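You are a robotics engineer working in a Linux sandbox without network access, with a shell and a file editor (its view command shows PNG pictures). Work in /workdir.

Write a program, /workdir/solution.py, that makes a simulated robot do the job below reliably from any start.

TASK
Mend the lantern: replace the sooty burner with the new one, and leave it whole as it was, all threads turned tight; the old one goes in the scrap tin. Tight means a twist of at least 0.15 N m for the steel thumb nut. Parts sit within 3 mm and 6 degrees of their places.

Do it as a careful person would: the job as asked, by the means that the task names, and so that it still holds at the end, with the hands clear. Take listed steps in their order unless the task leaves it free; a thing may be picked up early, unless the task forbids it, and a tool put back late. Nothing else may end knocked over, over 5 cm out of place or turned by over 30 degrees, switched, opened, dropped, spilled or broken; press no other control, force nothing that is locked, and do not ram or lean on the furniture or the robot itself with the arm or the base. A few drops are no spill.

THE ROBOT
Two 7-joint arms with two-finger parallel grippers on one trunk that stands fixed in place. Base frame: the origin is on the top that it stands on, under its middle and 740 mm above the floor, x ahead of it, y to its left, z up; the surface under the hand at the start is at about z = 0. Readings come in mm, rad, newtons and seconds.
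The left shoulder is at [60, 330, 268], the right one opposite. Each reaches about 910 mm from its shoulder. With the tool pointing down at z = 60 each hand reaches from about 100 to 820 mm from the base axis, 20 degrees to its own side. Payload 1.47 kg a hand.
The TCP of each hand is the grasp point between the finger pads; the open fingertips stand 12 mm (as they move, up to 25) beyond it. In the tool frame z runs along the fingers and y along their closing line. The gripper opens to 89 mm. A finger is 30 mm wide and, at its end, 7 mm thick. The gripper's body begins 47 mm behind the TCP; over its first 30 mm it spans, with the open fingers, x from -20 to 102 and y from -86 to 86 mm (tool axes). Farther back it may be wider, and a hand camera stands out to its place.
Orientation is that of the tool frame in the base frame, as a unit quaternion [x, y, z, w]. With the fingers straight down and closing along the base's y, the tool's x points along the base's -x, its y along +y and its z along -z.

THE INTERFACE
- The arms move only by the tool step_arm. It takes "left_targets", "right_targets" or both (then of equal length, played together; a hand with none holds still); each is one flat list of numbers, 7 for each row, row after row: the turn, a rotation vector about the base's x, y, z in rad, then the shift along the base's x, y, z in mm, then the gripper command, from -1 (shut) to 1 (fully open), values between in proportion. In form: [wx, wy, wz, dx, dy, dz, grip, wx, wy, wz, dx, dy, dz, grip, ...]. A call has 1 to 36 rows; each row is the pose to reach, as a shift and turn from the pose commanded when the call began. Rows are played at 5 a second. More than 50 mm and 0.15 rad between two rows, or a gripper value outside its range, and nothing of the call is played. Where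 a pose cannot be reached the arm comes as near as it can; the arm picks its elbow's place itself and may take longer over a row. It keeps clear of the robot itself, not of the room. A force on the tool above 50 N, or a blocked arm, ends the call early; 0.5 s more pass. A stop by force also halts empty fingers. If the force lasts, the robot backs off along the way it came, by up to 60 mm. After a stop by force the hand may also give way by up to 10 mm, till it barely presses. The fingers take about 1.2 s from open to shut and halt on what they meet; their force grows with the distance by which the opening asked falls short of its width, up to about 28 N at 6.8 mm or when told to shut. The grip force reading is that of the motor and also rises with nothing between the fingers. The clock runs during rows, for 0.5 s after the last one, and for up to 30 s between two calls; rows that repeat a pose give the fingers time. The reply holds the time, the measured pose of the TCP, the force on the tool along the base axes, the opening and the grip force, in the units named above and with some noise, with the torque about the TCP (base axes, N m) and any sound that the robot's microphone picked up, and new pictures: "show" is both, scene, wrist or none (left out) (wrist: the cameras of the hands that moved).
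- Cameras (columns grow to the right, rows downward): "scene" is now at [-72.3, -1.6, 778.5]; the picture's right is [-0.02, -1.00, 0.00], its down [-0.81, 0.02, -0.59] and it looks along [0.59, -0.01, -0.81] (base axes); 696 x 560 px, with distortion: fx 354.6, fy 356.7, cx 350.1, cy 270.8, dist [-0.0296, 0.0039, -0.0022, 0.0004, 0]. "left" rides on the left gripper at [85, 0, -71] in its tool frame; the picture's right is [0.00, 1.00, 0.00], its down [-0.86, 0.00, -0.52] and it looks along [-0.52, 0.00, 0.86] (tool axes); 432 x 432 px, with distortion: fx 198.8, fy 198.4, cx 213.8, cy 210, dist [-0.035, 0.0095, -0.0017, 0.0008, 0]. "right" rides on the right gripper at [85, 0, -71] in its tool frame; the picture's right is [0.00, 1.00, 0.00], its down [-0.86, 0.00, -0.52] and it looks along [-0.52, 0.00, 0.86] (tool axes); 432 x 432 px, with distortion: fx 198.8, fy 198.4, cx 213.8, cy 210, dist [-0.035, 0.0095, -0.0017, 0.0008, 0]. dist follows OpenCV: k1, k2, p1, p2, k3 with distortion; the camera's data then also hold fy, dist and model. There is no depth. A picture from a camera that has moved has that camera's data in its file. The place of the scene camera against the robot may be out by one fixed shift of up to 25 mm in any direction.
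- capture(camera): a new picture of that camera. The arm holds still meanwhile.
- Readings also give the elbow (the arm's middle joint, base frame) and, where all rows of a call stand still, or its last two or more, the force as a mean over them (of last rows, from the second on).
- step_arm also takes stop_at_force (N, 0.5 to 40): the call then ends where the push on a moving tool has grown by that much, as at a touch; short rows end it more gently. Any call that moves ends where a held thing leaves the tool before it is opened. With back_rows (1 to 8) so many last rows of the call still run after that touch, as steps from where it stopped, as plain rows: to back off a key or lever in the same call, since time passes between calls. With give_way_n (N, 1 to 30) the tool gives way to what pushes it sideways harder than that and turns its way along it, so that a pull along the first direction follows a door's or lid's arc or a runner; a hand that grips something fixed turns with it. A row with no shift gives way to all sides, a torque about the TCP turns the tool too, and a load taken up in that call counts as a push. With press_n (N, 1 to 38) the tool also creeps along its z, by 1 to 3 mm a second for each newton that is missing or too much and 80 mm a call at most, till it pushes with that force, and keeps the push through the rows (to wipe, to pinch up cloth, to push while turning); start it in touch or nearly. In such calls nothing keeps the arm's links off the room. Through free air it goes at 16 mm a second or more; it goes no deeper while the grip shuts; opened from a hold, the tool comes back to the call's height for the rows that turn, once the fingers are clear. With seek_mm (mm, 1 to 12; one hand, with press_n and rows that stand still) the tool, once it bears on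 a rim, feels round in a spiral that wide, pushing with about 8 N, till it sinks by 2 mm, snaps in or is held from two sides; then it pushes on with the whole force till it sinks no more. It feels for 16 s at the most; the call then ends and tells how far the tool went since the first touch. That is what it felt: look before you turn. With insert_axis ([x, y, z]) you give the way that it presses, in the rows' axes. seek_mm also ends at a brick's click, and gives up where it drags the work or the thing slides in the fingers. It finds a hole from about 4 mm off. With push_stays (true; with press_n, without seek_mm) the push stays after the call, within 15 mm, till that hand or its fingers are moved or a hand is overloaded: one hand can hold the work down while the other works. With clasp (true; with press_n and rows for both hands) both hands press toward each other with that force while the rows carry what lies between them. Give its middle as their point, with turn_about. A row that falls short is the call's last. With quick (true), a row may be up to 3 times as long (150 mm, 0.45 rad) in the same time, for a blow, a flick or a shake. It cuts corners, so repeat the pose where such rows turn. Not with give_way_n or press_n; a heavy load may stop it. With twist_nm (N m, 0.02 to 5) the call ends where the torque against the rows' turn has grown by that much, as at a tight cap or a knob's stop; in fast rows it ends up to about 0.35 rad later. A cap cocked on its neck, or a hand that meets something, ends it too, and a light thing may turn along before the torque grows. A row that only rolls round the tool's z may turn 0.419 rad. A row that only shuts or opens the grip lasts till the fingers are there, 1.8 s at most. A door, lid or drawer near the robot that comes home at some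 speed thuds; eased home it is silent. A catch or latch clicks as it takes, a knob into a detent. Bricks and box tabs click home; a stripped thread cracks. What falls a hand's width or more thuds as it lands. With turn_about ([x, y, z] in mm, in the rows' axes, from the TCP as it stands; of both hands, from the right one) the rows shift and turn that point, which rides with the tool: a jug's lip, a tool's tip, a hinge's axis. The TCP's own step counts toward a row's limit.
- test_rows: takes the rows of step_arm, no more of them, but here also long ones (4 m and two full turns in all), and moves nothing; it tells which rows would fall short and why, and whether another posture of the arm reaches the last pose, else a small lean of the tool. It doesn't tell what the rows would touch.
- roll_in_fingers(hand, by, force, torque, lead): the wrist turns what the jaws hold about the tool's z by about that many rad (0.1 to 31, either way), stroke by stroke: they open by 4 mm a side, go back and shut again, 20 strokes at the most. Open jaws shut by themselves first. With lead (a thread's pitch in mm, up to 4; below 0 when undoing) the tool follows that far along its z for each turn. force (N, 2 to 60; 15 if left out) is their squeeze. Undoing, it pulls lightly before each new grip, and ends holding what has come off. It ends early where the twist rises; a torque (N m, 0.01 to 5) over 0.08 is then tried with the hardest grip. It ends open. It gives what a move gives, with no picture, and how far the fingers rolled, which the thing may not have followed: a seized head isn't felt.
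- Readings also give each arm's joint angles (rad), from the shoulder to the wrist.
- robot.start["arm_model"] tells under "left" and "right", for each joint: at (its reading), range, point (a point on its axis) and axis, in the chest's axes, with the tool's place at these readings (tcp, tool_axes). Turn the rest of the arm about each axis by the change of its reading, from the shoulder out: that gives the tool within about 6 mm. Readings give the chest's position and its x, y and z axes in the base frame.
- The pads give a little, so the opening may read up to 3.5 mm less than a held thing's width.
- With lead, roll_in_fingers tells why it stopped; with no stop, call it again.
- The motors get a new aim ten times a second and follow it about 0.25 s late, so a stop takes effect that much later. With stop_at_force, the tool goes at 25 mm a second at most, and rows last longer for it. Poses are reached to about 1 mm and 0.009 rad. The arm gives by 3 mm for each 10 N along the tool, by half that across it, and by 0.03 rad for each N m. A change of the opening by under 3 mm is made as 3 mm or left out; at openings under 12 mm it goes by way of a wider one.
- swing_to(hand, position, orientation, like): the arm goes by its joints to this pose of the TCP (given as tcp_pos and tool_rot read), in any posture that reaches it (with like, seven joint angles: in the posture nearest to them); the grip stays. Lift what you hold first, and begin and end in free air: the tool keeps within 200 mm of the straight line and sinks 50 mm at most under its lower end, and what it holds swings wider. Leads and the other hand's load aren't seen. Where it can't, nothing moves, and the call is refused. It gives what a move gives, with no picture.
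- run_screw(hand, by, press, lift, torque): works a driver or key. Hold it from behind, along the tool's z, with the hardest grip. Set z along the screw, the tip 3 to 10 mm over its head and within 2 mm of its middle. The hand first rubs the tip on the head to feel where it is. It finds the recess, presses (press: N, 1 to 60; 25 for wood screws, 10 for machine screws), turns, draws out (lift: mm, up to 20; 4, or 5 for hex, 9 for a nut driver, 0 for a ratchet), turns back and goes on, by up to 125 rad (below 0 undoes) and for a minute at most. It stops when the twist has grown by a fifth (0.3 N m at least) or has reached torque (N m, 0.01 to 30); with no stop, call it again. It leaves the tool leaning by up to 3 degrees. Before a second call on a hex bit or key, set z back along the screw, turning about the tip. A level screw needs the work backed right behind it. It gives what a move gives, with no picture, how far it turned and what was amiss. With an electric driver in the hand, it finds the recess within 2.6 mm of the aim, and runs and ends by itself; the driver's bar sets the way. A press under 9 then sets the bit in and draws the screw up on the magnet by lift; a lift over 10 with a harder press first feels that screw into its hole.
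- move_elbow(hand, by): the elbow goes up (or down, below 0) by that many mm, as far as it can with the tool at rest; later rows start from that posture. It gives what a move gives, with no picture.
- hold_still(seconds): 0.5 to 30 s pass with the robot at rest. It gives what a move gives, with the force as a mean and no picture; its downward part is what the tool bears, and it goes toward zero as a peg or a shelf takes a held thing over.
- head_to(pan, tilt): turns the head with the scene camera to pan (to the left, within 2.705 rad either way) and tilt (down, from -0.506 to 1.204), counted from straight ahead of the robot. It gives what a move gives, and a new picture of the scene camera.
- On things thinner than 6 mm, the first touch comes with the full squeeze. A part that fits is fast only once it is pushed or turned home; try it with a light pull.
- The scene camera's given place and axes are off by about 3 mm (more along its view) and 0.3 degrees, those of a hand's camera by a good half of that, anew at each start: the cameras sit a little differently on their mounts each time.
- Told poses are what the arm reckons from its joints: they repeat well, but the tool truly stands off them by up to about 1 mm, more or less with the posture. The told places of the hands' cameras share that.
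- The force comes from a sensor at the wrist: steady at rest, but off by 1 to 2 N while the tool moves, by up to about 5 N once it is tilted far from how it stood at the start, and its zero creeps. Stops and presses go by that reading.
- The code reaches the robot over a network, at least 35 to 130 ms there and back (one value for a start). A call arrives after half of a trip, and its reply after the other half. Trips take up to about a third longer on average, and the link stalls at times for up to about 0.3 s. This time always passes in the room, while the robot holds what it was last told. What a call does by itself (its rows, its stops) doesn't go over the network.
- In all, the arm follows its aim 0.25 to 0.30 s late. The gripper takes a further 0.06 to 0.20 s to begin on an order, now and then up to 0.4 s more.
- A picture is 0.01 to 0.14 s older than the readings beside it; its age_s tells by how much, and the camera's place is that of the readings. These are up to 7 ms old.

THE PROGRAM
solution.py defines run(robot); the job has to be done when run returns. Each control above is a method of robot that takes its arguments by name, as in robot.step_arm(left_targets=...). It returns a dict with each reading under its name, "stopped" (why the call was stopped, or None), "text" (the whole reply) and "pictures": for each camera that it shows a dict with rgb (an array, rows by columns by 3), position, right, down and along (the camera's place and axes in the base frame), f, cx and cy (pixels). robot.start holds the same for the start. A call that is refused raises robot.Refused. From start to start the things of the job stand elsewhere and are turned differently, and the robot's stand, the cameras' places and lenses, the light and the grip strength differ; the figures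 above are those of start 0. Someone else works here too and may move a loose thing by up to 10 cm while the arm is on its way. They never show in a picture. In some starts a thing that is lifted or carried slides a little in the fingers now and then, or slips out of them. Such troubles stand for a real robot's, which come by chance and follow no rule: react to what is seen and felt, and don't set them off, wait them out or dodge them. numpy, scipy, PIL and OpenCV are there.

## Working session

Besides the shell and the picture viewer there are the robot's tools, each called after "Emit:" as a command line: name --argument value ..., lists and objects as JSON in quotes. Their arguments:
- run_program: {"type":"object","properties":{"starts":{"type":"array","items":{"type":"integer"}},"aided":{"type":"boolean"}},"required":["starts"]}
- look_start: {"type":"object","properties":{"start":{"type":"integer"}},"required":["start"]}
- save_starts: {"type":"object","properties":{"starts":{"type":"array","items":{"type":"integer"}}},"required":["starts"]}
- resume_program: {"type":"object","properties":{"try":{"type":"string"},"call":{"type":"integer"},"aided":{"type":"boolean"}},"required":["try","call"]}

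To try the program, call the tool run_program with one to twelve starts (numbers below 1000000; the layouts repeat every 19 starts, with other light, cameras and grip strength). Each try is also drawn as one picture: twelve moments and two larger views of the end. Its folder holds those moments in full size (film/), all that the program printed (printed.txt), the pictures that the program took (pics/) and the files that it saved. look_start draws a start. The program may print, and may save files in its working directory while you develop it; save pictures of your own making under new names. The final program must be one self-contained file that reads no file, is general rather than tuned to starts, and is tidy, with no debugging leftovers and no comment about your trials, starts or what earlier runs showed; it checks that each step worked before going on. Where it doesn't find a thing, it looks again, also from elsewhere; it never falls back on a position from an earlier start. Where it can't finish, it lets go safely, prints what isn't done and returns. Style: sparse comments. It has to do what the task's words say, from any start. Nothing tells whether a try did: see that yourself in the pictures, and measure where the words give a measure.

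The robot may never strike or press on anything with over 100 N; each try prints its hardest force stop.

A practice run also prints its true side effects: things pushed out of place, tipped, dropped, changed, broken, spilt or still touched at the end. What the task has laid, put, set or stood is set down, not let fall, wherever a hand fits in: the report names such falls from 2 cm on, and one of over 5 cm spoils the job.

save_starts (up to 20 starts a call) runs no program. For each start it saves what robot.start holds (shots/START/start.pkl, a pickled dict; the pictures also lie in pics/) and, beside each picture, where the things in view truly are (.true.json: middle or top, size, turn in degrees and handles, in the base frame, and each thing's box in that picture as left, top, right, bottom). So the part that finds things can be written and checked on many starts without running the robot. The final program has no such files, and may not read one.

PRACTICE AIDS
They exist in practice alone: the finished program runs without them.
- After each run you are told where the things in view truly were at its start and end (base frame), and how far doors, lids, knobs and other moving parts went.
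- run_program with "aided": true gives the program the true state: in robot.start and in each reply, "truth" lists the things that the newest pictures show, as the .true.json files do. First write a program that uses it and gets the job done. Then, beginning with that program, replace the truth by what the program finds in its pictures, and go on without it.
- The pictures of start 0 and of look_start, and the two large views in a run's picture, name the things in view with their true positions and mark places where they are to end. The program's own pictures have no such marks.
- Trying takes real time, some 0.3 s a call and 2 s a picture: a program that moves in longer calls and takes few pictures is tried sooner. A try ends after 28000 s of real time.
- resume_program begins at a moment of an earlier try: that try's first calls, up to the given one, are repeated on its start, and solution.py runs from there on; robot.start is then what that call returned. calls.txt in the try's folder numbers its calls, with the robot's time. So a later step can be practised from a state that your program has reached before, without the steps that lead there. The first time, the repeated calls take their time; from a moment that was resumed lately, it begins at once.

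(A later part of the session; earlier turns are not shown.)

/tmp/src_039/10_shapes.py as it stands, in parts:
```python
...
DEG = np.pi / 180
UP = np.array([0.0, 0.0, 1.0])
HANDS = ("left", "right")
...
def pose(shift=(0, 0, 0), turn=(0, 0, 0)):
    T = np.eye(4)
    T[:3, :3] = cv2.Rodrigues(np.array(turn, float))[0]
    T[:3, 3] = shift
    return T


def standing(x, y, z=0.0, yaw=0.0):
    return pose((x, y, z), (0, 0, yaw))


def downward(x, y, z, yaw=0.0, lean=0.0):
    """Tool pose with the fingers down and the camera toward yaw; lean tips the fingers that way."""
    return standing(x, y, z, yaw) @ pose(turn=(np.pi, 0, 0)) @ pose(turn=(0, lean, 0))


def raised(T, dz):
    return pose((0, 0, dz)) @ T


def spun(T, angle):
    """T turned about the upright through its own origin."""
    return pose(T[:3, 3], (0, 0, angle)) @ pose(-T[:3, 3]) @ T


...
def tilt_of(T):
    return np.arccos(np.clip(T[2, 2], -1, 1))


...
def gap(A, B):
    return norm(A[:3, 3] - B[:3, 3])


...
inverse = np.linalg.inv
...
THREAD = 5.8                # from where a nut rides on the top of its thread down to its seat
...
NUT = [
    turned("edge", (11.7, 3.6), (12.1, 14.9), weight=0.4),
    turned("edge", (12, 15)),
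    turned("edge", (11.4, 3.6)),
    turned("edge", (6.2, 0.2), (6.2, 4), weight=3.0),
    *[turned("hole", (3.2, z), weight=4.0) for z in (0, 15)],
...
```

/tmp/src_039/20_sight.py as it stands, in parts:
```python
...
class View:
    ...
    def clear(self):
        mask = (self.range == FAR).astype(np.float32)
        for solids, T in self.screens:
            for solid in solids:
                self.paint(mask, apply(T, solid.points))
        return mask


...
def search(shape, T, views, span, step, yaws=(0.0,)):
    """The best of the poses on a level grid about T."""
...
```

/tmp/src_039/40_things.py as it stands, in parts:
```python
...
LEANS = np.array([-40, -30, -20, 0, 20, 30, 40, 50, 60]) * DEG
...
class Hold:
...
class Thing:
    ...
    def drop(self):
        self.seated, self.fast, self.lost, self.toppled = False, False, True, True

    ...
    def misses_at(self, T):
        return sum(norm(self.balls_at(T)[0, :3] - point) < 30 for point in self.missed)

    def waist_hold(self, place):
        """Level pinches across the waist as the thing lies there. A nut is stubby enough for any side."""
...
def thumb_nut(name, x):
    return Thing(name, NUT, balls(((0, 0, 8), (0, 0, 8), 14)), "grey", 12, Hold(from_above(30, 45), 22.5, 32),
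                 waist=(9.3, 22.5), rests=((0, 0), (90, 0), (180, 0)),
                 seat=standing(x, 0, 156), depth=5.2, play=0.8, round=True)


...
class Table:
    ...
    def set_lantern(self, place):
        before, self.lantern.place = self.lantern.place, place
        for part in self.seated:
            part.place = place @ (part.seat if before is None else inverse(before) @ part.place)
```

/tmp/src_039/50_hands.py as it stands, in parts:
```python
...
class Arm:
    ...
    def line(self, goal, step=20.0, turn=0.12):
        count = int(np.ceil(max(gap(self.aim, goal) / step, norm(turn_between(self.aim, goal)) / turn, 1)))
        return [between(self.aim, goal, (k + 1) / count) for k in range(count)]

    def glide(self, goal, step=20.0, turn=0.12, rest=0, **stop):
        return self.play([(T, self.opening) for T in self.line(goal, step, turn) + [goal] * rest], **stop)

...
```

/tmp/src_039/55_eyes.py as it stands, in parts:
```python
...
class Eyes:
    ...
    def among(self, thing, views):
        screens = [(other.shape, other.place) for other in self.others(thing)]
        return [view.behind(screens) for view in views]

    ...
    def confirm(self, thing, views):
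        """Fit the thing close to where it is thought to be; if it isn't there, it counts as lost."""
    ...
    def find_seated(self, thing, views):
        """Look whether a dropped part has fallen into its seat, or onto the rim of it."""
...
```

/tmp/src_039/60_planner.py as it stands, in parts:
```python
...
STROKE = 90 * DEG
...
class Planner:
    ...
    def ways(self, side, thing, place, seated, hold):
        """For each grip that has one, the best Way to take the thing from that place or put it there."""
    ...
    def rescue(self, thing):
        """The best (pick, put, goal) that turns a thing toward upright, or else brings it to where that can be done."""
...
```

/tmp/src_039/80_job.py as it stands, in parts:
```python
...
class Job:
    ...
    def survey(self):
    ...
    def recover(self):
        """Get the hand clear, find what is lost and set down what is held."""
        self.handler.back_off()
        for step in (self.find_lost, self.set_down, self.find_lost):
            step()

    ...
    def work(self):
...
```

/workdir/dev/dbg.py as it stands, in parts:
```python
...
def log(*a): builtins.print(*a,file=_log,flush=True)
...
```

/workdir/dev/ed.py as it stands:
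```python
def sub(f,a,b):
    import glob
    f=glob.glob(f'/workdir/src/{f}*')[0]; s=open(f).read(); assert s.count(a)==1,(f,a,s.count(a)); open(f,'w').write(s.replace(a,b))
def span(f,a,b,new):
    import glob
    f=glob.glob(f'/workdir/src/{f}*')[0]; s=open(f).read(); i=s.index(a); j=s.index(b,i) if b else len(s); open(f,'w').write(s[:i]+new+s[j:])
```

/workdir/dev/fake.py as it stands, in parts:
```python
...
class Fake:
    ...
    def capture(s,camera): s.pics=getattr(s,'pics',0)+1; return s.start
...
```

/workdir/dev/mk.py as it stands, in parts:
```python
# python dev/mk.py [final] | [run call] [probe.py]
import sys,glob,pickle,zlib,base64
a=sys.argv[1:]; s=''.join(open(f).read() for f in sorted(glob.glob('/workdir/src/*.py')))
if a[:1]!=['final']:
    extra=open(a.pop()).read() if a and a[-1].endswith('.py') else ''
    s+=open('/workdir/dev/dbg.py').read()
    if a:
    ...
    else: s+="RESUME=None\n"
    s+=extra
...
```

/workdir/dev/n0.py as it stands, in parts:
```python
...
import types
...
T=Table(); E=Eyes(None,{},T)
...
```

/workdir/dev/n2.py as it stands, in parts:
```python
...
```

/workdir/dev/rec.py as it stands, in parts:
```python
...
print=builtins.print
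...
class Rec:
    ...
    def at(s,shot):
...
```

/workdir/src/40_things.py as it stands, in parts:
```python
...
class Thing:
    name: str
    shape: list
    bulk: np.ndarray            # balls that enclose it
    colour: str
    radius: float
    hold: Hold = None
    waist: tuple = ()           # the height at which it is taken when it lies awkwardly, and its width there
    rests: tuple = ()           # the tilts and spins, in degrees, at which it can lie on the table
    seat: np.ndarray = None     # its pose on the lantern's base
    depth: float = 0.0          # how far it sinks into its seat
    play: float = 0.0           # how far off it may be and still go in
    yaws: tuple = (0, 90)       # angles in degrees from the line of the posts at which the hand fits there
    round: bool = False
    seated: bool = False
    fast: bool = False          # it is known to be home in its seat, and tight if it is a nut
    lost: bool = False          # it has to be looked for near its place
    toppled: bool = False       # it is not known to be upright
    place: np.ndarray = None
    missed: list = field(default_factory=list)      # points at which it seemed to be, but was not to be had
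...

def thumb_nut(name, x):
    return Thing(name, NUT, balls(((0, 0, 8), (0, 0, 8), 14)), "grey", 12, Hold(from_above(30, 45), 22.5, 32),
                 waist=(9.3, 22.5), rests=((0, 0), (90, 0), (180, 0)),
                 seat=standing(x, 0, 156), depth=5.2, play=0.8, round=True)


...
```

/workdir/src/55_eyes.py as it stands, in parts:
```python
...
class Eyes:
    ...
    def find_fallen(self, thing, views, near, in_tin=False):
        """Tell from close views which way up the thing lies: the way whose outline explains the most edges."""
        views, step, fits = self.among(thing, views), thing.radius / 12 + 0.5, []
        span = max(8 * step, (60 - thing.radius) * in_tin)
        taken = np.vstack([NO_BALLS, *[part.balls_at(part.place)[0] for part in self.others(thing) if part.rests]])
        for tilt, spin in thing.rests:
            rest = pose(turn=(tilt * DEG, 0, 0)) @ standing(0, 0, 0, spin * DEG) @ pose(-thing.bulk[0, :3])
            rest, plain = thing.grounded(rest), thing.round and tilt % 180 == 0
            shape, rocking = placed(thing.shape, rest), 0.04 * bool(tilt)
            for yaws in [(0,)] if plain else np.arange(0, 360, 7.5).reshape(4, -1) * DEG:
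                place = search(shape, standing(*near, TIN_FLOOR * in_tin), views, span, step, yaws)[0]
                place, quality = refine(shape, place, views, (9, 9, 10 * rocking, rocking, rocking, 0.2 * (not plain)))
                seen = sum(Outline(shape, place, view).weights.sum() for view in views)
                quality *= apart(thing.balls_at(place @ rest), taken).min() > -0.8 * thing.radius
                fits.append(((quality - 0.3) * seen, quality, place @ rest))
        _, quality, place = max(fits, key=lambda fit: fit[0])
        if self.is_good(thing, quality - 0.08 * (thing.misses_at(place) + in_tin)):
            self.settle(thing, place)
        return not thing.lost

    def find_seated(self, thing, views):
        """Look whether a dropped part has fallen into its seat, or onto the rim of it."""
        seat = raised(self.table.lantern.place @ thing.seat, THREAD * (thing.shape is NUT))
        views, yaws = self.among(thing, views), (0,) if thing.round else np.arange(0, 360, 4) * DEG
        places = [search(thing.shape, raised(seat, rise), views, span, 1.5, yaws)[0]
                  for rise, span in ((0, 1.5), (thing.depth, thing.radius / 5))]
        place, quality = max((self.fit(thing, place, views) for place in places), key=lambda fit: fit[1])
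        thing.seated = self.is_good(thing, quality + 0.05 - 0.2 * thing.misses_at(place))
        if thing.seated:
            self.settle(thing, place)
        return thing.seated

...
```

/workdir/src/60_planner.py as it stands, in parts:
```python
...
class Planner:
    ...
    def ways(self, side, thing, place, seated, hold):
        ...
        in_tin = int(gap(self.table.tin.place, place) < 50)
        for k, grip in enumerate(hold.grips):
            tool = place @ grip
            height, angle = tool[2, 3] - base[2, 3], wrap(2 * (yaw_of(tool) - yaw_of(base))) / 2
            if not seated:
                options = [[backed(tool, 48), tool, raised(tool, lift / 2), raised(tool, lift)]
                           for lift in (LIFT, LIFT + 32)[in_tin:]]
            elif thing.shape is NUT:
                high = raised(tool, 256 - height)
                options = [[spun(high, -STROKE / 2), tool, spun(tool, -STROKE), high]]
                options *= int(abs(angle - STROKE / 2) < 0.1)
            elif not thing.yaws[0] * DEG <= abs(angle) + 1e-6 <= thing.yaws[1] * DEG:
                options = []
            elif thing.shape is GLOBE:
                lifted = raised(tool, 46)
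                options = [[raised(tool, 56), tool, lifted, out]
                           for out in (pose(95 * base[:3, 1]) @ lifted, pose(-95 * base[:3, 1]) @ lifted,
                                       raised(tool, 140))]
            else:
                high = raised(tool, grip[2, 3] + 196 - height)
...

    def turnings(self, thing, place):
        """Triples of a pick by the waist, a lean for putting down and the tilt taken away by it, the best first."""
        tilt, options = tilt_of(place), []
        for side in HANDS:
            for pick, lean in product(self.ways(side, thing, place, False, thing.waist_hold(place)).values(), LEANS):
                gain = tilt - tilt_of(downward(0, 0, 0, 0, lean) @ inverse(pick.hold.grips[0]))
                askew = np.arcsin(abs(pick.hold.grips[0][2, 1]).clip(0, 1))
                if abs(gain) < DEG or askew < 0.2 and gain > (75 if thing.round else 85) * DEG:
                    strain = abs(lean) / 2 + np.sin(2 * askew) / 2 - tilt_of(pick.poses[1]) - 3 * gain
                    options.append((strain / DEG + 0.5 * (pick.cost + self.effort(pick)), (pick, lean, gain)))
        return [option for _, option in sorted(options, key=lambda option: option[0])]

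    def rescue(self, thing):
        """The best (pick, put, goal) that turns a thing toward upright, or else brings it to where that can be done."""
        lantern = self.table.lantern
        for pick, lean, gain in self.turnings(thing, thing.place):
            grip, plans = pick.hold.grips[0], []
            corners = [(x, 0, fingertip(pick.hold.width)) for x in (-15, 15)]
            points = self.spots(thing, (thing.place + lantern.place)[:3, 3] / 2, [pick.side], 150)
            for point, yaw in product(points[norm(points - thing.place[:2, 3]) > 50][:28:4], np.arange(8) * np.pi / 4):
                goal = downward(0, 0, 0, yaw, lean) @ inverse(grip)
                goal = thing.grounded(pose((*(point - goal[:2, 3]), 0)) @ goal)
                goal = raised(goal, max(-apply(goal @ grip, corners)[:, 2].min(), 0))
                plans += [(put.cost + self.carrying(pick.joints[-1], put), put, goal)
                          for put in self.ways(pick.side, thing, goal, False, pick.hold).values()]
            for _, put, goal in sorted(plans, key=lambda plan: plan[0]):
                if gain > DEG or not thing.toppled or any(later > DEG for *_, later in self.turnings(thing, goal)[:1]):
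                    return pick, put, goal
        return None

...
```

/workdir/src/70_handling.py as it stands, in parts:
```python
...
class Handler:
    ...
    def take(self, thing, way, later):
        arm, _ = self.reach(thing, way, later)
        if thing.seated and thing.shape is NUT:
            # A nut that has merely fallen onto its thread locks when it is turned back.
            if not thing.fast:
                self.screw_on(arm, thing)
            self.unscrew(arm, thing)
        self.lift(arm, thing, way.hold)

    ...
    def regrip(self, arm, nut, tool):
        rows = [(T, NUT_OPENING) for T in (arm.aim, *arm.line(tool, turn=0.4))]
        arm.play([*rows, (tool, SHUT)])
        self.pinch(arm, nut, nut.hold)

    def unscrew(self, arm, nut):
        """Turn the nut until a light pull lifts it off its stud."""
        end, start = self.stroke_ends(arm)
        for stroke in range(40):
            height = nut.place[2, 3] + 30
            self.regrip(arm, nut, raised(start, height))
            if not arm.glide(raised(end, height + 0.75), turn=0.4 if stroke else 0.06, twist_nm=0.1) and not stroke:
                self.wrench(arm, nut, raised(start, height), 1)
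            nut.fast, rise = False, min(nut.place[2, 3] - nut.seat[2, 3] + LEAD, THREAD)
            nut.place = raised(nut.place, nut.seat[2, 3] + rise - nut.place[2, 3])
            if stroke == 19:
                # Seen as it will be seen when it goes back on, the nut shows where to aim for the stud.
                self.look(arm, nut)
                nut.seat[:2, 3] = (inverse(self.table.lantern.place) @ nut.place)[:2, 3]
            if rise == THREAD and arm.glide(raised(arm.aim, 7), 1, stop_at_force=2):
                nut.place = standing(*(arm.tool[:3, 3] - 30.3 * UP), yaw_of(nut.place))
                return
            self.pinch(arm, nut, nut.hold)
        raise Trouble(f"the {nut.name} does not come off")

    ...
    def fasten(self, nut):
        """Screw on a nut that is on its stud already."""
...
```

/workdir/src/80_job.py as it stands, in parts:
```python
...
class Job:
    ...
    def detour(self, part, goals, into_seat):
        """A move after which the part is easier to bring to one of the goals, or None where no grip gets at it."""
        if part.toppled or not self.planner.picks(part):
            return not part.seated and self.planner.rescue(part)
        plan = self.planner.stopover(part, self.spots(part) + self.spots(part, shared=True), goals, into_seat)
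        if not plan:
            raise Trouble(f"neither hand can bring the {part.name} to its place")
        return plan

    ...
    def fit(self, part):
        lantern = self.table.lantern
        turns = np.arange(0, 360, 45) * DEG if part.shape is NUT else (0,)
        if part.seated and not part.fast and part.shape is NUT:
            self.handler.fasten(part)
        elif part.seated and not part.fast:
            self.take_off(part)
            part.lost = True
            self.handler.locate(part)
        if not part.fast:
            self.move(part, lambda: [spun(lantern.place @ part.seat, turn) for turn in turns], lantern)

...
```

```bash
cd /workdir/dev; cat > e39.py <<'E'
from ed import *
sub('40','''    seat: np.ndarray = None     # its pose on the lantern's base
''','''    seat: np.ndarray = None     # its pose on the lantern's base
    perches: tuple = ()         # poses beside the seat in which it can lodge when it falls
''')
sub('40','''def thumb_nut(name, x):
''','''def thumb_nut(name, x):
    on_the_bar = tuple(pose((0.78 * x, 0, 168), (0, -np.sign(x) * tilt * DEG, 0)) @ pose(-8 * UP)
                       for tilt in (-90, 60, 90, 120))
''')
sub('40',"seat=standing(x, 0, 156), depth=5.2","seat=standing(x, 0, 156), perches=on_the_bar, depth=5.2")
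sub('55',"quality - 0.08 * (thing.misses_at(place) + in_tin))","quality - 0.08 * max(thing.misses_at(place) + in_tin, thing.shape is NUT))")
span('55','        """Look whether a dropped part has fallen','        place, quality = max((self.fit','''        """Look whether a dropped part has fallen into its seat, onto the rim of it or beside it."""
        base = self.table.lantern.place
        seat = raised(base @ thing.seat, THREAD * (thing.shape is NUT))
        views, yaws = self.among(thing, views), (0,) if thing.round else np.arange(0, 360, 4) * DEG
        guesses = [(seat, 1.5), (raised(seat, thing.depth), thing.radius / 5), *[(base @ T, 4.5) for T in thing.perches]]
        places = [search(thing.shape, guess, views, span, 1.5, yaws)[0] for guess, span in guesses]
''')
sub('60','''                high = raised(tool, 256 - height)
                options = [[spun(high, -STROKE / 2), tool, spun(tool, -STROKE), high]]
                options *= int(abs(angle - STROKE / 2) < 0.1)
''','''                high, stroke = raised(tool, 256 - height), STROKE * (not thing.toppled)
                options = [[spun(high, -stroke / 2), tool, spun(tool, -stroke), high]]
                options *= int(abs(angle - stroke / 2) < 0.1)
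''')
sub('60','''    def turnings(self, thing, place):
''','''    def bar_hold(self, nut):
        """Pinches across the hood's bar, for a nut that has lodged between its stud and the chimney."""
        tools = [self.table.lantern.place @ downward(0.83 * nut.seat[0, 3], 0, 185, yaw) for yaw in (0, np.pi)]
        return Hold([inverse(nut.place) @ tool for tool in tools], 20, 44, 8)

    def turnings(self, thing, place, seated=False):
''')
sub('60','''        tilt, options = tilt_of(place), []
        for side in HANDS:
            for pick, lean in product(self.ways(side, thing, place, False, thing.waist_hold(place)).values(), LEANS):
''','''        hold, tilt, options = self.bar_hold(thing) if seated else thing.waist_hold(place), tilt_of(place), []
        for side in HANDS:
            for pick, lean in product(self.ways(side, thing, place, seated, hold).values(), LEANS):
''')
sub('70',"        if thing.seated and thing.shape is NUT:\n            # A nut","        if thing.seated and thing.shape is NUT and not thing.toppled:\n            # A nut")
sub('80',"return not part.seated and self.planner.rescue(part)","return (part.toppled or not part.seated) and self.planner.rescue(part)")
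sub('80','''        if part.seated and not part.fast and part.shape is NUT:
            self.handler.fasten(part)
        elif part.seated and not part.fast:
''','''        fell_in = part.seated and not (part.fast or part.toppled)
        if fell_in and part.shape is NUT:
            self.handler.fasten(part)
        elif fell_in:
''')
E
python e39.py; python n2.py | sed -n 4,18p
cat > n3.py <<'E'
exec(open('/workdir/dev/rec.py').read())
import re
_r=refine; Q=[]
def refine(*a,**k):
    o=_r(*a,**k); Q.append(round(float(o[1]),2)); return o
for f in sorted(glob.glob('/workdir/runs/03[3-8]_*/log.txt')):
    L=open(f).read().split('\n'); R=None
    for i,l in enumerate(L):
        if 'INSEAT' in l and 'nut' in l:
            ns=[]
            for m in L[i-1::-1]:
                if m.startswith(('PRINT','SLIP')): break
                if ' capture' in m: ns.append(int(m.split()[0]))
            R=R or Rec(f.split('/')[-2]); vs=[R.at(n)[1] for n in ns[:3][::-1]]
            nut=R.T.nuts['second' in l]; R.eyes.confirm(R.T.lantern,vs); Q.clear()
            print(R.name,len(vs),R.eyes.find_seated(nut,vs),Q,l.split()[4])
E
python n3.py; cat ../runs/039_start417/printed.txt; grep -n -i "refus" ../runs/039_start417/calls.txt; grep -B4 -h "REFUSED row" ../runs/03*/log.txt | cut -c1-260 | head -30
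```

```text
    (646.3 74.7 0.0 y0.6 t0.0) 0.88
    (692.8 102.4 161.8 y-0.1 t0.0) 0.42
    (693.2 100.0 167.0 y-0.0 t0.0) 0.32
    (672.3 87.1 168.0 y1.3 t0.0) 0.64
    (684.8 94.3 164.0 y0.2 t0.0) 0.4
    (688.9 96.7 168.0 y0.2 t0.0) 0.71
    (689.5 97.9 172.0 y0.7 t0.0) 0.6
(235, 239) True
    (647.0 75.2 0.0 y-0.6 t0.0) 0.88
    (691.0 99.2 161.8 y0.1 t0.0) 0.27
    (695.1 97.7 167.0 y-0.0 t0.0) 0.23
    (672.8 86.2 168.0 y-0.1 t0.0) 0.28
    (690.3 95.9 164.0 y-0.5 t0.0) 0.27
    (694.5 99.7 168.0 y-0.4 t0.0) 0.24
    (689.6 97.8 172.0 y1.2 t0.0) 0.3
033_start191 3 True [0.94, 0.51, 0.37, 0.34, 0.42, 0.29] True
033_start200 3 True [0.94, 0.55, 0.38, 0.3, 0.33, 0.35] True
033_start228 2 True [0.28, 0.3, 0.28, 0.25, 0.37, 0.37] False
033_start236 3 True [0.94, 0.52, 0.3, 0.36, 0.37, 0.39] True
034_start194 3 False [0.29, 0.25, 0.22, 0.29, 0.29, 0.31] False
034_start230 3 True [0.95, 0.47, 0.39, 0.36, 0.3, 0.41] True
034_start231 3 True [0.94, 0.42, 0.38, 0.32, 0.33, 0.43] True
034_start236 3 True [0.92, 0.59, 0.36, 0.37, 0.28, 0.4] True
034_start243 3 True [0.93, 0.56, 0.34, 0.36, 0.39, 0.34] True
036_start246 3 False [0.26, 0.27, 0.24, 0.27, 0.29, 0.31] False
038_start404 3 False [0.24, 0.22, 0.17, 0.33, 0.32, 0.3] False
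While trying to take off the second thumb nut: row 2 steps farther than a row can; nothing moved
While trying to fit the first thumb nut: the fingers did not close on the first thumb nut
The lantern is mended.
211 463.8 step_ l targets=7 t_force=2 -> [428.7, -132.8, 193.0] y67.0 F [1.0, 0.6, -0.4] T 0.01 w 21.8  stopped in row 3 (left hand): the force on the tool changed by as much as was asked; the c
212 467.0 step_ l targets=6 -> [428.6, -133.0, 192.3] y-22.6 F [0.1, 0.2, -0.4] T 0.01 w 21.8  
213 468.4 step_ l targets=4 wist_nm=0.1 -> [428.3, -133.3, 192.5] y67.3 F [0.0, 0.0, 0.0] T 0.01 w 21.8  
214 471.0 step_ l targets=7 t_force=2 -> [428.7, -133.3, 200.7] y67.2 F [0.2, 0.3, 2.1] T 0.01 w 0.0  stopped in row 7 (left hand): the force on the tool changed by as much as was asked; the c
215 step_arm {'left_targets': 6} REFUSED row 2 steps farther than a row can; nothing moved
--
125 257.3 step_ r targets=7 t_force=2 -> [646.0, -282.8, 194.6] y109.8 F [-0.2, 0.2, -0.3] T 0.03 w 22.3  stopped in row 4 (right hand): the force on the tool changed by as much as was asked; the 
126 260.1 step_ r targets=6 -> [646.8, -283.3, 191.8] y19.9 F [-0.5, 2.1, -0.2] T -0.02 w 22.0  
127 261.5 step_ r targets=4 wist_nm=0.1 -> [647.0, -283.7, 193.5] y110.1 F [-0.5, 0.2, -0.4] T 0.0 w 22.0  
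128 264.0 step_ r targets=7 t_force=2 -> [646.9, -283.7, 201.6] y110.0 F [-0.4, 0.0, 0.5] T 0.01 w 0.0  stopped in row 7 (right hand): the force on the tool changed by as much as was asked; the 
129 step_arm {'right_targets': 6} REFUSED row 2 steps farther than a row can; nothing moved
```

```bash
cd /workdir/dev; cat > n4.py <<'E'
import glob,re,numpy as np,collections
st=collections.defaultdict(list)
for f in sorted(glob.glob('/workdir/runs/03[2-8]_*/log.txt')):
    L=[l for l in open(f) if ' step_ ' in l]
    for a,b in zip(L,L[1:]):
        if 'wist_nm=0.1 ' in a and 't_force=2' in b:
            z=[float(re.search(r'-> \[.*?, .*?, (.*?)\]',l)[1]) for l in (a,b)]
            st['stopped' in b].append((round(z[1]-z[0],1),float(re.search(r' w ([\d.]+)',b)[1])))
for k,v in st.items():
    v=np.array(sorted(v)); print(k,len(v),np.percentile(v[:,0],[0,1,50,90,99,100]),v[-12:].tolist())
E
python n4.py; grep -n "step_arm" ../runs/039_start417/calls.txt | awk '{t=$2; if (NR>1) printf "%s:%.1f ", $1, t-p; p=t}' | cut -c1-3000 | tail -c 1300
```

```text
True 194 [-0.4   -0.2    0.     0.6    4.659  8.2  ] [[1.6, 22.3], [1.6, 22.4], [1.6, 22.4], [2.1, 22.4], [2.1, 22.6], [2.4, 21.8], [3.0, 21.9], [3.0, 22.1], [3.0, 22.4], [4.4, 22.1], [8.1, 0.0], [8.2, 0.0]]
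False 170 [5.    5.438 7.    7.5   7.962 8.1  ] [[7.6, 22.0], [7.6, 22.4], [7.6, 22.4], [7.7, 22.1], [7.8, 21.8], [7.8, 22.0], [7.8, 22.0], [7.9, 21.9], [7.9, 22.1], [7.9, 22.4], [8.1, 21.8], [8.1, 22.0]]
194:194:3.8 195:195:1.5 196:196:3.0 197:197:2.6 198:198:3.7 199:199:1.8 200:200:1.2 201:201:3.2 202:202:1.5 203:203:2.3 204:204:1.0 205:205:1.3 206:206:1.4 208:208:2.6 210:210:1.1 211:211:3.3 212:212:2.4 213:213:1.4 214:214:2.9 215:215:1.4 216:216:2.8 217:217:1.5 218:218:3.2 219:219:1.4 220:220:2.8 221:221:1.5 222:222:2.8 223:223:1.8 224:224:3.1 225:225:1.5 226:226:3.1 227:227:1.8 228:228:3.0 229:229:1.4 230:230:3.0 231:231:1.5 232:232:2.8 233:233:1.5 234:234:3.2 235:235:1.4 236:236:2.9 237:237:1.8 238:238:3.0 239:239:1.4 240:240:2.9 241:241:1.8 242:242:3.0 243:243:1.9 244:244:2.8 245:245:1.8 246:246:2.8 247:247:1.9 248:248:3.0 249:249:1.8 250:250:3.1 251:251:1.8 252:252:2.8 253:253:1.9 254:254:2.8 255:255:6.4 256:256:2.9 257:257:6.0 258:258:3.2 259:259:6.7 260:260:2.6 261:261:2.4 262:262:1.9 263:263:1.2 265:265:3.0 266:266:0.8 267:267:1.1 268:268:0.8 269:269:0.8 270:270:0.9 271:271:0.8 272:272:0.8 273:273:3.2 274:274:0.9 275:275:2.4 276:276:1.9 277:277:2.4 278:278:1.1 280:280:3.5 281:281:0.9 282:282:0.8 283:283:0.8 284:284:0.9 285:285:0.8 286:286:0.8 287:287:0.9 288:288:0.8 289:289:0.8 290:290:3.5 291:291:1.4 292:292:2.8 293:293:2.3 294:294:3.6 295:295:1.5 296:296:3.0 297:297:2.2 298:298:3.7 299:299:1.5 300:300:3.4 301:301:2.2 302:302:2.9 303:303:1.4 304:304:4.1 305:305:1.4 306
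```

```bash
cd /workdir/dev; grep -n "perches" ../src/*.py | cut -c1-140; sed -n 175,212p ../runs/039_start417/calls.txt | awk '{printf "%s %s %.1f | ", $1,$4,$2-p; p=$2}'; echo; ls ../runs/039_start417/pics | grep png | sed -n 18,40p | tr '\n' ' '
```

```text
../src/40_things.py:33:    perches: tuple = ()         # poses beside the seat in which it can lodge when it falls
../src/40_things.py:100:                 seat=standing(x, 0, 156), perches=on_the_bar, depth=5.2, play=0.8, round=True)
../src/55_eyes.py:160:        guesses = [(seat, 1.5), (raised(seat, thing.depth), thing.radius / 5), *[(base @ T, 4.5) for T in thing.perche
175 step_arm 346.4 | 176 step_arm 1.9 | 177 step_arm 3.2 | 178 step_arm 1.4 | 179 step_arm 2.9 | 180 step_arm 2.2 | 181 step_arm 3.7 | 182 step_arm 1.4 | 183 step_arm 2.9 | 184 step_arm 1.4 | 185 step_arm 2.8 | 186 step_arm 2.3 | 187 step_arm 3.8 | 188 step_arm 1.5 | 189 step_arm 2.8 | 190 step_arm 1.4 | 191 capture 0.1 | 192 step_arm 3.3 | 193 step_arm 2.6 | 194 step_arm 3.8 | 195 step_arm 1.5 | 196 step_arm 3.0 | 197 step_arm 2.6 | 198 step_arm 3.7 | 199 step_arm 1.8 | 200 step_arm 1.2 | 201 step_arm 3.2 | 202 step_arm 1.5 | 203 step_arm 2.3 | 204 step_arm 1.0 | 205 step_arm 1.3 | 206 step_arm 1.4 | 207 swing_to 1.7 | 208 step_arm 0.9 | 209 capture 0.0 | 210 step_arm 1.1 | 211 step_arm 3.3 | 212 step_arm 2.4 | 
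055_left.png 059_left.png 064_left.png 133_left.png 153_left.png 160_left.png 164_left.png 226_left.png 247_left.png 375_left.png 394_left.png 400_left.png 405_left.png 415_left.png 421_left.png 427_left.png 438_left.png 444_left.png 450_left.png 463_left.png 470_left.png 473_left.png 486_left.png 
```

```bash
cd /workdir/dev; cat > e40.py <<'E'
from ed import *
sub('70',"*arm.line(tool, turn=0.4))]","*arm.line(tool, 1, 0.4))]")
sub('70','''            if rise == THREAD and arm.glide(raised(arm.aim, 7), 1, stop_at_force=2):
''','''            off = raised(arm.aim, 7)
            if rise == THREAD and (arm.glide(off, 1, stop_at_force=2) or gap(arm.tool, off) < 1.8):
''')
sub('55','''        guesses = [(seat, 1.5), (raised(seat, thing.depth), thing.radius / 5), *[(base @ T, 4.5) for T in thing.perches]]
''','''        guesses = [(seat, 1.5), (raised(seat, thing.depth), thing.radius / 5)]
        guesses += [(base @ perch, 4.5) for perch in thing.perches]
''')
sub('60',"in self.turnings(thing, thing.place):","in self.turnings(thing, thing.place, thing.seated):")
E
python e40.py
cat > q4.py <<'E'
def probe(job):
    T=job.table; H=job.handler
    T.set_lantern(standing(646.1,74.8,0,-150.1*DEG))
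    a,b=T.nuts
    a.seated=a.fast=False; a.place=standing(590.3,229.8)
    b.drop(); b.place=raised(b.place,40)
    job.planner.worker='left'
    job.survey()
    job.recover()
    steps=job.steps(); job.steps=lambda:steps[3:]
    job.work()
_run=run
def run(robot):
    pics={h:robot.capture(camera=h)['pictures'][h] for h in HANDS}
    robot.start.setdefault('pictures',{}).update(pics)
    _run(robot)
E
python mk.py q4.py; sed -n 186,198p ../runs/039_start418/calls.txt
```

```text
111919
186 381.2 s step_arm
187 384.9 s step_arm
188 386.7 s step_arm
189 388.4 s step_arm
190 391.2 s step_arm
191 392.7 s step_arm
192 394.7 s step_arm
193 396.4 s step_arm
194 397.4 s step_arm
195 399.0 s step_arm
196 401.3 s swing_to
197 402.2 s step_arm
198 404.2 s step_arm
```

Emit:
resume_program --try "039_start418" --call 198

```text
start 418: the program ran to its end; ended at 1202 s after 450 calls; force stops 0; side effects: none; picture: runs/040_start418/film.png
truly, at the start (base frame, mm): lantern base middle [647.0, 75.0, 84.0], turned -151.0 degrees; new burner middle [400.0, -20.0, 21.0], turned 110.0 degrees; lantern globe middle [647.0, 75.0, 100.0], turned -151.0 degrees; lantern hood middle [647.0, 75.0, 178.0], turned -151.0 degrees; steel thumb nut middle [693.0, 100.0, 163.0], turned -151.0 degrees; steel thumb nut middle [602.0, 50.0, 163.0], turned -151.0 degrees; sooty burner middle [644.0, 80.0, 57.0], turned -151.0 degrees; lan scrap top [268.0, 45.0, 4.0], turned -172.0 degrees; scrap tin middle [268.0, 45.0, 14.0], turned -172.0 degrees
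truly, at the end (base frame, mm): lantern base middle [646.0, 74.0, 84.0], turned -155.0 degrees; new burner middle [644.0, 80.0, 57.0], turned -155.0 degrees; lantern globe middle [647.0, 74.0, 100.0], turned -155.0 degrees; lantern hood middle [647.0, 75.0, 178.0], turned -155.0 degrees; steel thumb nut middle [694.0, 96.0, 163.0], turned -55.0 degrees; steel thumb nut middle [599.0, 53.0, 163.0], turned -72.0 degrees; sooty burner middle [269.0, 44.0, 25.0], turned 96.0 degrees; lan scrap top [268.0, 45.0, 4.0], turned -172.0 degrees
[448] The lantern is mended.
```

```bash
cd /workdir/dev; cp /tmp/final_039.py ../solution.py; awk '/INSEAT/{f=1} f' ../runs/040_start418/log.txt | cut -c1-210 | sed -n 1,95p; grep WRENCH ../runs/040_start418/log.txt
```

```text
  INSEAT second thumb nut True (689.2 97.0 168.0 y136.8 t90.0) q0.39[0.4, 0.7, 0.0] q0.26[-0.1, -0.3, -0.0] q0.42[-0.2, -0.7, -0.0] q0.42[0.3, -1.4, -0.0] q0.65[0.8, -0.7, 0.0] q0.56[0.6, -0.5, 0.0] 
STEP take off the second thumb nut call 24 t 444.4 cpu 6
  RESCUE second thumb nut (689.2 97.0 168.0 y136.8 t90.0) ('left', '(683.8 96.5 185.0 y-149.6 t180.0)', '(549.9 -86.9 29.1 y-135.0 t180.0)', '(555.0 -85.0 12.1 y44.5 t90.0)', [0.71, 0.82, 0.0, 1.42, 0.0, 0.9, -
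25 447.9 swing l like=[0.39, 0.55, 0.0, 1.2, 0.0, 1.4, -0.66] osition=[636.55, 91.95, 262.0] -> [636.6, 92.5, 262.5] y-59.8 F [-0.3, -0.2, 0.4] T 0.0 w 88.3 [0.387, 0.546, 0.005, 1.196, -0.002, 1.4, -0.654] 
26 448.8 step_ l targets=1 -> [636.8, 92.4, 262.2] y-60.0 F [-0.2, -0.2, 0.4] T 0.0 w 88.3  
27 capture {'camera': 'left'}
28 451.5 swing l like=[0.44, 0.57, 0.0, 1.16, 0.0, 1.41, 0.96] osition=[629.22, 64.63, 262.0] -> [628.9, 65.1, 262.0] y29.9 F [-0.1, -0.3, 0.3] T 0.0 w 88.3 [0.442, 0.564, -0.01, 1.169, 0.005, 1.407, 0.955] 
29 452.4 step_ l targets=1 -> [628.9, 65.1, 262.0] y29.8 F [-0.2, -0.2, 0.2] T 0.0 w 88.3  
30 capture {'camera': 'left'}
31 456.9 swing l like=[0.39, 0.7, 0.0, 0.95, 0.0, 1.49, -2.23] osition=[663.87, 84.63, 262.0] -> [664.1, 84.8, 262.4] y-150.0 F [-0.2, -0.4, 0.5] T 0.0 w 88.3 [0.374, 0.702, 0.021, 0.946, -0.012, 1.497, -2.227]
32 457.7 step_ l targets=1 -> [664.0, 84.7, 262.5] y-149.9 F [-0.2, -0.2, 0.4] T 0.0 w 88.3  
33 capture {'camera': 'left'}
  CONFIRM lantern  (646.5 74.7 -0.0 y-149.9 t0.0) q0.87[-0.0, 0.1, -0.0] 
  CAL 3 [ 0.45 -0.43 -0.97] [-0.05  0.13  0.05] q0.91[0.3, -0.0, -0.0] 
  RESCUE second thumb nut (689.1 96.7 168.0 y163.5 t90.0) ('left', '(683.7 96.2 185.0 y-150.0 t180.0)', '(550.1 -82.7 29.1 y180.0 t180.0)', '(555.0 -85.0 12.1 y-0.5 t90.0)', [0.7, 0.82, 0.0, 1.43, 0.0, 0.89, -2
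34 460.8 swing l like=[0.36, 0.79, 0.0, 0.81, 0.0, 1.54, -2.26] osition=[683.68, 96.19, 256.0] -> [683.6, 96.2, 256.3] y-149.9 F [-0.1, -0.4, 0.2] T 0.0 w 88.3 [0.349, 0.796, 0.019, 0.803, -0.012, 1.545, -2.253
35 461.6 step_ l targets=1 -> [683.6, 96.2, 256.3] y-149.9 F [-0.2, -0.4, 0.2] T 0.0 w 88.3  
36 463.3 step_ l targets=1 -> [683.6, 96.2, 256.3] y-149.9 F [-0.3, -0.3, 0.2] T 0.0 w 44.5  
37 464.1 step_ l targets=1 -> [683.6, 96.2, 256.3] y-149.9 F [-0.3, -0.1, 0.2] T -0.01 w 44.5  
38 467.7 step_ l targets=15 t_force=4 -> [683.6, 96.1, 184.8] y-149.9 F [-0.5, -0.2, 0.3] T 0.0 w 44.5  
39 469.2 step_ l targets=1 -> [683.6, 96.1, 184.9] y-149.9 F [-0.5, -0.2, 0.5] T 0.0 w 22.0  
40 470.8 step_ l targets=5 t_force=4 -> [684.2, 95.8, 194.3] y-149.9 F [-0.1, -0.2, -0.2] T 0.0 w 22.0  
41 471.9 step_ l targets=2 -> [684.1, 95.9, 194.0] y-149.9 F [-0.2, -0.1, -0.2] T 0.0 w 22.0  
42 473.8 step_ l targets=6 -> [683.4, 95.6, 255.7] y-149.9 F [-0.1, -0.3, -0.1] T 0.0 w 22.0  
43 477.2 swing l like=[0.6, 0.73, 0.04, 0.92, -0.03, 1.49, -2.25] osition=[596.5, -50.58, 255.63] -> [596.3, -50.9, 256.1] y-164.7 F [0.0, -0.1, -0.3] T 0.0 w 22.0 [0.6, 0.733, 0.031, 0.911, -0.019, 1.499, -2.2
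44 478.7 swing l like=[0.7, 0.76, 0.0, 1.42, 0.0, 0.96, -2.44] osition=[550.06, -82.69, 65.1] -> [550.4, -82.3, 64.8] y-179.9 F [-0.1, -0.1, -0.2] T 0.0 w 22.0 [0.681, 0.759, 0.024, 1.422, -0.021, 0.96, -2.429]
45 479.5 step_ l targets=1 -> [550.4, -82.5, 64.9] y-179.9 F [-0.1, 0.0, 0.0] T 0.0 w 22.0  
46 capture {'camera': 'left'}
  GRIP second thumb nut (556.3 -83.3 48.0 y-14.9 t90.2) q0.94[-0.5, 1.5, 0.0] q0.94[-0.2, 1.5, -0.4] 
47 481.5 step_ l targets=6 t_force=4 -> [549.2, -85.2, 37.6] y-179.9 F [-0.1, -0.2, 0.0] T 0.0 w 22.0  
48 483.8 step_ l targets=11 t_force=2 -> [549.4, -85.0, 29.0] y-179.9 F [-0.3, 0.2, 0.8] T 0.0 w 22.0  stopped in row 8 (left hand): the force on the tool changed by as much as was asked; the c
49 485.4 step_ l targets=1 -> [549.4, -85.0, 28.9] y-179.9 F [0.0, -0.2, 0.4] T 0.0 w 44.5  
50 486.7 step_ l targets=3 -> [548.8, -84.6, 48.8] y-179.9 F [-0.2, -0.2, 0.3] T 0.0 w 44.5  
51 487.9 step_ l targets=3 -> [548.7, -84.8, 77.2] y-179.9 F [-0.1, 0.0, 0.1] T -0.01 w 44.5  
52 490.5 swing l like=[0.67, 0.62, 0.0, 1.01, 0.0, 1.52, -0.9] osition=[555.35, -65.83, 290.0] -> [555.4, -65.8, 290.1] y-90.1 F [-0.3, -0.2, 0.0] T 0.0 w 44.5 [0.684, 0.611, -0.017, 1.014, 0.009, 1.513, -0.904
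53 491.4 step_ l targets=1 -> [555.4, -65.9, 289.7] y-90.3 F [-0.3, 0.0, 0.1] T 0.0 w 44.5  
54 493.0 step_ l targets=1 -> [555.5, -65.8, 289.6] y-89.9 F [-0.2, 0.0, -0.1] T -0.01 w 88.7  
55 capture {'camera': 'left'}
  FIND second thumb nut False (555.3 -85.8 12.1 y-14.9 t0.0)  
56 495.8 swing l like=[0.72, 0.6, 0.0, 1.03, 0.0, 1.51, 0.72] osition=[535.35, -85.83, 290.0] -> [535.6, -85.9, 289.8] y-0.1 F [-0.1, 0.1, 0.1] T 0.0 w 88.3 [0.737, 0.604, -0.028, 1.026, 0.014, 1.513, 0.709] 
57 496.6 step_ l targets=1 -> [535.8, -85.8, 289.8] y-0.2 F [-0.1, -0.2, 0.0] T 0.0 w 88.7  
58 capture {'camera': 'left'}
  FIND second thumb nut False (555.3 -85.8 12.1 y-14.9 t0.0)  
59 499.3 swing l like=[0.72, 0.81, 0.0, 0.67, 0.0, 1.65, 2.29] osition=[555.35, -105.83, 290.0] -> [555.1, -105.8, 289.5] y90.1 F [-0.1, -0.2, 0.3] T 0.0 w 88.7 [0.744, 0.817, -0.058, 0.67, 0.04, 1.658, 2.279] 
60 500.2 step_ l targets=1 -> [555.1, -105.9, 289.6] y90.0 F [0.0, 0.0, 0.2] T 0.0 w 88.7  
61 capture {'camera': 'left'}
  FIND second thumb nut False (555.3 -85.8 12.1 y-14.9 t0.0)  
62 502.4 swing l like=[0.75, 0.72, 0.0, 1.48, 0.0, 0.94, 1.27] osition=[522.68, -100.0, 67.0] -> [523.3, -99.7, 67.4] y29.9 F [-0.2, -0.1, 0.4] T 0.0 w 88.7 [0.745, 0.724, 0.005, 1.475, -0.003, 0.944, 1.272] 
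63 503.3 step_ l targets=1 -> [523.3, -99.8, 67.3] y30.0 F [-0.2, -0.2, 0.4] T 0.0 w 88.7  
64 capture {'camera': 'left'}
65 506.1 swing l like=[0.71, 0.68, 0.0, 1.55, 0.0, 0.91, -0.34] osition=[530.0, -72.68, 67.0] -> [529.9, -72.8, 67.4] y-60.3 F [-0.3, 0.0, 0.2] T 0.0 w 88.7 [0.688, 0.677, 0.028, 1.555, -0.023, 0.908, -0.328] 
66 506.9 step_ l targets=1 -> [529.9, -72.8, 67.2] y-60.0 F [-0.3, 0.0, 0.1] T 0.0 w 88.7  
67 capture {'camera': 'left'}
68 509.6 swing l like=[0.69, 0.77, 0.0, 1.4, 0.0, 0.98, -1.93] osition=[557.32, -80.0, 67.0] -> [557.0, -80.0, 66.8] y-150.0 F [-0.2, 0.0, -0.1] T 0.0 w 88.7 [0.661, 0.77, 0.038, 1.398, -0.031, 0.976, -1.911] 
69 510.5 step_ l targets=1 -> [557.3, -79.8, 66.8] y-149.9 F [-0.3, -0.1, 0.0] T 0.0 w 88.7  
70 capture {'camera': 'left'}
71 516.7 swing l like=[0.73, 0.82, 0.0, 1.31, 0.0, 1.01, 2.82] osition=[550.0, -107.32, 67.0] -> [549.6, -107.3, 66.8] y119.8 F [-0.1, 0.0, 0.0] T 0.0 w 88.3 [0.759, 0.817, -0.044, 1.314, 0.035, 1.012, 2.803] 
72 517.6 step_ l targets=1 -> [549.6, -107.3, 66.9] y119.8 F [-0.1, -0.1, 0.1] T 0.0 w 88.3  
73 capture {'camera': 'left'}
  FALLEN second thumb nut True (554.7 -85.7 12.3 y-90.4 t90.5) 4 [0.34, 0.41, 0.48, 0.62, 0.63, 0.33] 
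  RESCUE second thumb nut (554.7 -85.7 12.3 y-90.4 t90.5) ('left', '(534.7 -85.6 30.7 y179.6 t150.0)', '(437.0 243.0 25.5 y-45.0 t120.0)', '(450.0 230.0 5.5 y45.0 t0.5)', [-0.37, 0.8, 0.0, 2.71, -1.0, -1.22, -0
74 524.1 swing l like=[0.76, 0.81, -0.04, 1.31, 0.04, 1.02, 2.8] osition=[550.19, -106.99, 72.22] -> [550.2, -106.3, 72.1] y119.8 F [-0.1, -0.1, -0.1] T 0.0 w 88.7 [0.759, 0.81, -0.045, 1.312, 0.037, 1.021, 2.8
75 529.8 swing l like=[0.8, 0.52, 0.0, 1.92, -0.89, 0.48, -1.59] osition=[510.75, -85.4, 72.22] -> [510.8, -85.8, 72.6] y179.7 F [-0.8, 0.8, -0.9] T -0.07 w 88.7 [0.766, 0.517, 0.042, 1.92, -0.909, 0.494, -1.57
76 530.7 step_ l targets=1 -> [511.0, -85.9, 72.5] y179.7 F [-0.6, 0.8, -0.5] T -0.06 w 88.7  
77 532.3 step_ l targets=1 -> [511.0, -85.9, 72.5] y179.7 F [-0.6, 0.7, -0.6] T -0.06 w 34.8  
78 533.1 step_ l targets=1 -> [511.0, -85.9, 72.5] y179.7 F [-0.5, 0.8, -0.5] T -0.07 w 34.8  
79 535.8 step_ l targets=10 t_force=4 -> [535.2, -85.6, 30.4] y179.7 F [-0.5, 0.7, -0.9] T -0.06 w 34.8  
80 537.2 step_ l targets=1 -> [535.2, -85.6, 30.4] y179.7 F [-0.6, 0.4, -0.5] T -0.05 w 22.0  
81 538.9 step_ l targets=5 t_force=4 -> [534.9, -85.0, 39.6] y179.7 F [-0.9, 0.6, -1.1] T -0.06 w 22.0  
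82 539.9 step_ l targets=2 -> [534.9, -85.3, 49.1] y179.7 F [-0.6, 0.5, -1.1] T -0.04 w 22.0  
83 541.2 step_ l targets=3 -> [534.6, -85.9, 66.7] y179.7 F [-0.6, 0.6, -1.0] T -0.05 w 22.0  
84 545.2 swing l like=[0.3, 0.07, 0.05, 2.3, -0.01, 0.77, -1.62] osition=[475.76, 177.6, 117.03] -> [476.3, 176.5, 117.0] y-113.3 F [-0.1, 0.0, -0.5] T 0.0 w 22.0 [0.339, 0.073, 0.014, 2.3, 0.0, 0.768, -1.623] 
85 547.6 swing l like=[-0.02, 0.25, 0.01, 2.54, -0.53, -0.2, -0.95] osition=[554.19, 276.46, 66.62] -> [554.1, 275.5, 66.2] y-86.6 F [-0.7, 1.0, -0.9] T -0.08 w 22.0 [-0.012, 0.257, -0.005, 2.534, -0.536, -0.20
86 550.0 swing l like=[-0.39, 0.44, 0.0, 2.77, -1.05, -1.17, -0.27] osition=[469.15, 256.13, 128.39] -> [469.4, 255.2, 128.6] y-65.3 F [-1.8, 1.6, -1.4] T -0.02 w 22.0 [-0.389, 0.436, 0.005, 2.773, -1.049, -1.1
87 551.8 swing l like=[-0.39, 0.64, 0.0, 2.77, -1.05, -1.17, -0.27] osition=[437.01, 242.99, 61.49] -> [436.9, 243.4, 62.3] y-45.3 F [-1.8, 1.4, -1.0] T 0.04 w 22.0 [-0.394, 0.637, 0.005, 2.773, -1.052, -1.166,
88 552.7 step_ l targets=1 -> [437.1, 243.4, 62.2] y-45.3 F [-1.8, 1.2, -1.0] T 0.05 w 22.0  
89 capture {'camera': 'left'}
  GRIP second thumb nut (450.2 229.8 43.0 y44.9 t0.4) q0.96[-0.1, -0.5, 0.0] q0.96[-0.0, -0.5, -0.1] 
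90 554.7 step_ l targets=6 t_force=4 -> [437.0, 243.0, 33.2] y-45.4 F [-1.6, 1.2, -0.8] T 0.03 w 22.0  
91 556.9 step_ l targets=11 t_force=2 -> [437.4, 243.2, 25.6] y-45.4 F [-1.4, 1.4, -0.4] T 0.05 w 22.0  stopped in row 8 (left hand): the force on the tool changed by as much as was asked; the c
92 558.1 step_ l targets=1 -> [437.4, 243.2, 25.5] y-45.4 F [-1.7, 1.1, -0.4] T 0.05 w 34.4  
93 559.4 step_ l targets=3 -> [424.8, 255.5, 35.4] y-45.4 F [-1.8, 1.1, -0.6] T 0.06 w 34.4  
94 560.6 step_ l targets=3 -> [407.7, 272.5, 49.2] y-45.4 F [-1.8, 1.2, -0.6] T 0.05 w 34.4  
95 563.2 swing l like=[-0.39, 0.44, 0.0, 2.77, -1.05, -1.17, -0.27] osition=[469.53, 255.06, 128.96] -> [469.6, 254.7, 129.4] y-65.4 F [-1.8, 1.3, -0.9] T 0.01 w 34.4 [-0.387, 0.436, 0.005, 2.772, -1.051, -1.16
96 564.9 swing l like=[-0.17, 0.18, 0.0, 2.58, -0.7, -0.35, -0.09] osition=[562.06, 311.78, 111.22] -> [562.3, 311.7, 111.6] y-44.7 F [-0.8, 0.9, -0.7] T -0.08 w 34.4 [-0.197, 0.185, 0.03, 2.574, -0.702, -0.351
97 566.7 swing l like=[0.05, -0.07, 0.0, 2.38, -0.35, 0.46, 0.09] osition=[558.57, 319.91, 187.95] -> [558.6, 319.7, 188.7] y-16.5 F [0.0, 0.2, -0.6] T -0.03 w 34.4 [-0.023, -0.07, 0.072, 2.382, -0.34, 0.461, 0
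98 568.4 swing l like=[0.26, -0.32, 0.0, 2.19, 0.0, 1.28, 0.26] osition=[430.51, 229.65, 290.0] -> [430.5, 229.7, 290.2] y0.1 F [0.2, -0.3, 0.3] T -0.01 w 34.4 [0.253, -0.323, 0.01, 2.189, 0.002, 1.272, 0.264] 
99 569.3 step_ l targets=1 -> [430.4, 229.8, 290.4] y0.1 F [-0.1, 0.0, 0.0] T 0.0 w 34.4  
100 570.9 step_ l targets=1 -> [430.3, 229.9, 290.2] y0.1 F [0.0, -0.4, 0.0] T 0.0 w 88.7  
101 capture {'camera': 'left'}
  FIND second thumb nut False (450.5 229.7 5.5 y44.9 t0.0)  
102 573.7 swing l like=[0.2, -0.27, 0.0, 2.14, 0.0, 1.27, -1.37] osition=[450.51, 249.65, 290.0] -> [450.8, 249.6, 289.7] y-90.2 F [-0.1, -0.1, 0.3] T 0.0 w 88.7 [0.244, -0.265, -0.038, 2.138, -0.009, 1.272, -1
103 574.5 step_ l targets=1 -> [450.7, 249.6, 289.6] y-90.0 F [-0.1, -0.1, 0.3] T -0.01 w 88.7  
104 capture {'camera': 'left'}
  FIND second thumb nut False (450.5 229.7 5.5 y44.9 t0.0)  
  WRENCH first thumb nut -1 0.25
  WRENCH second thumb nut -1 0.22
```

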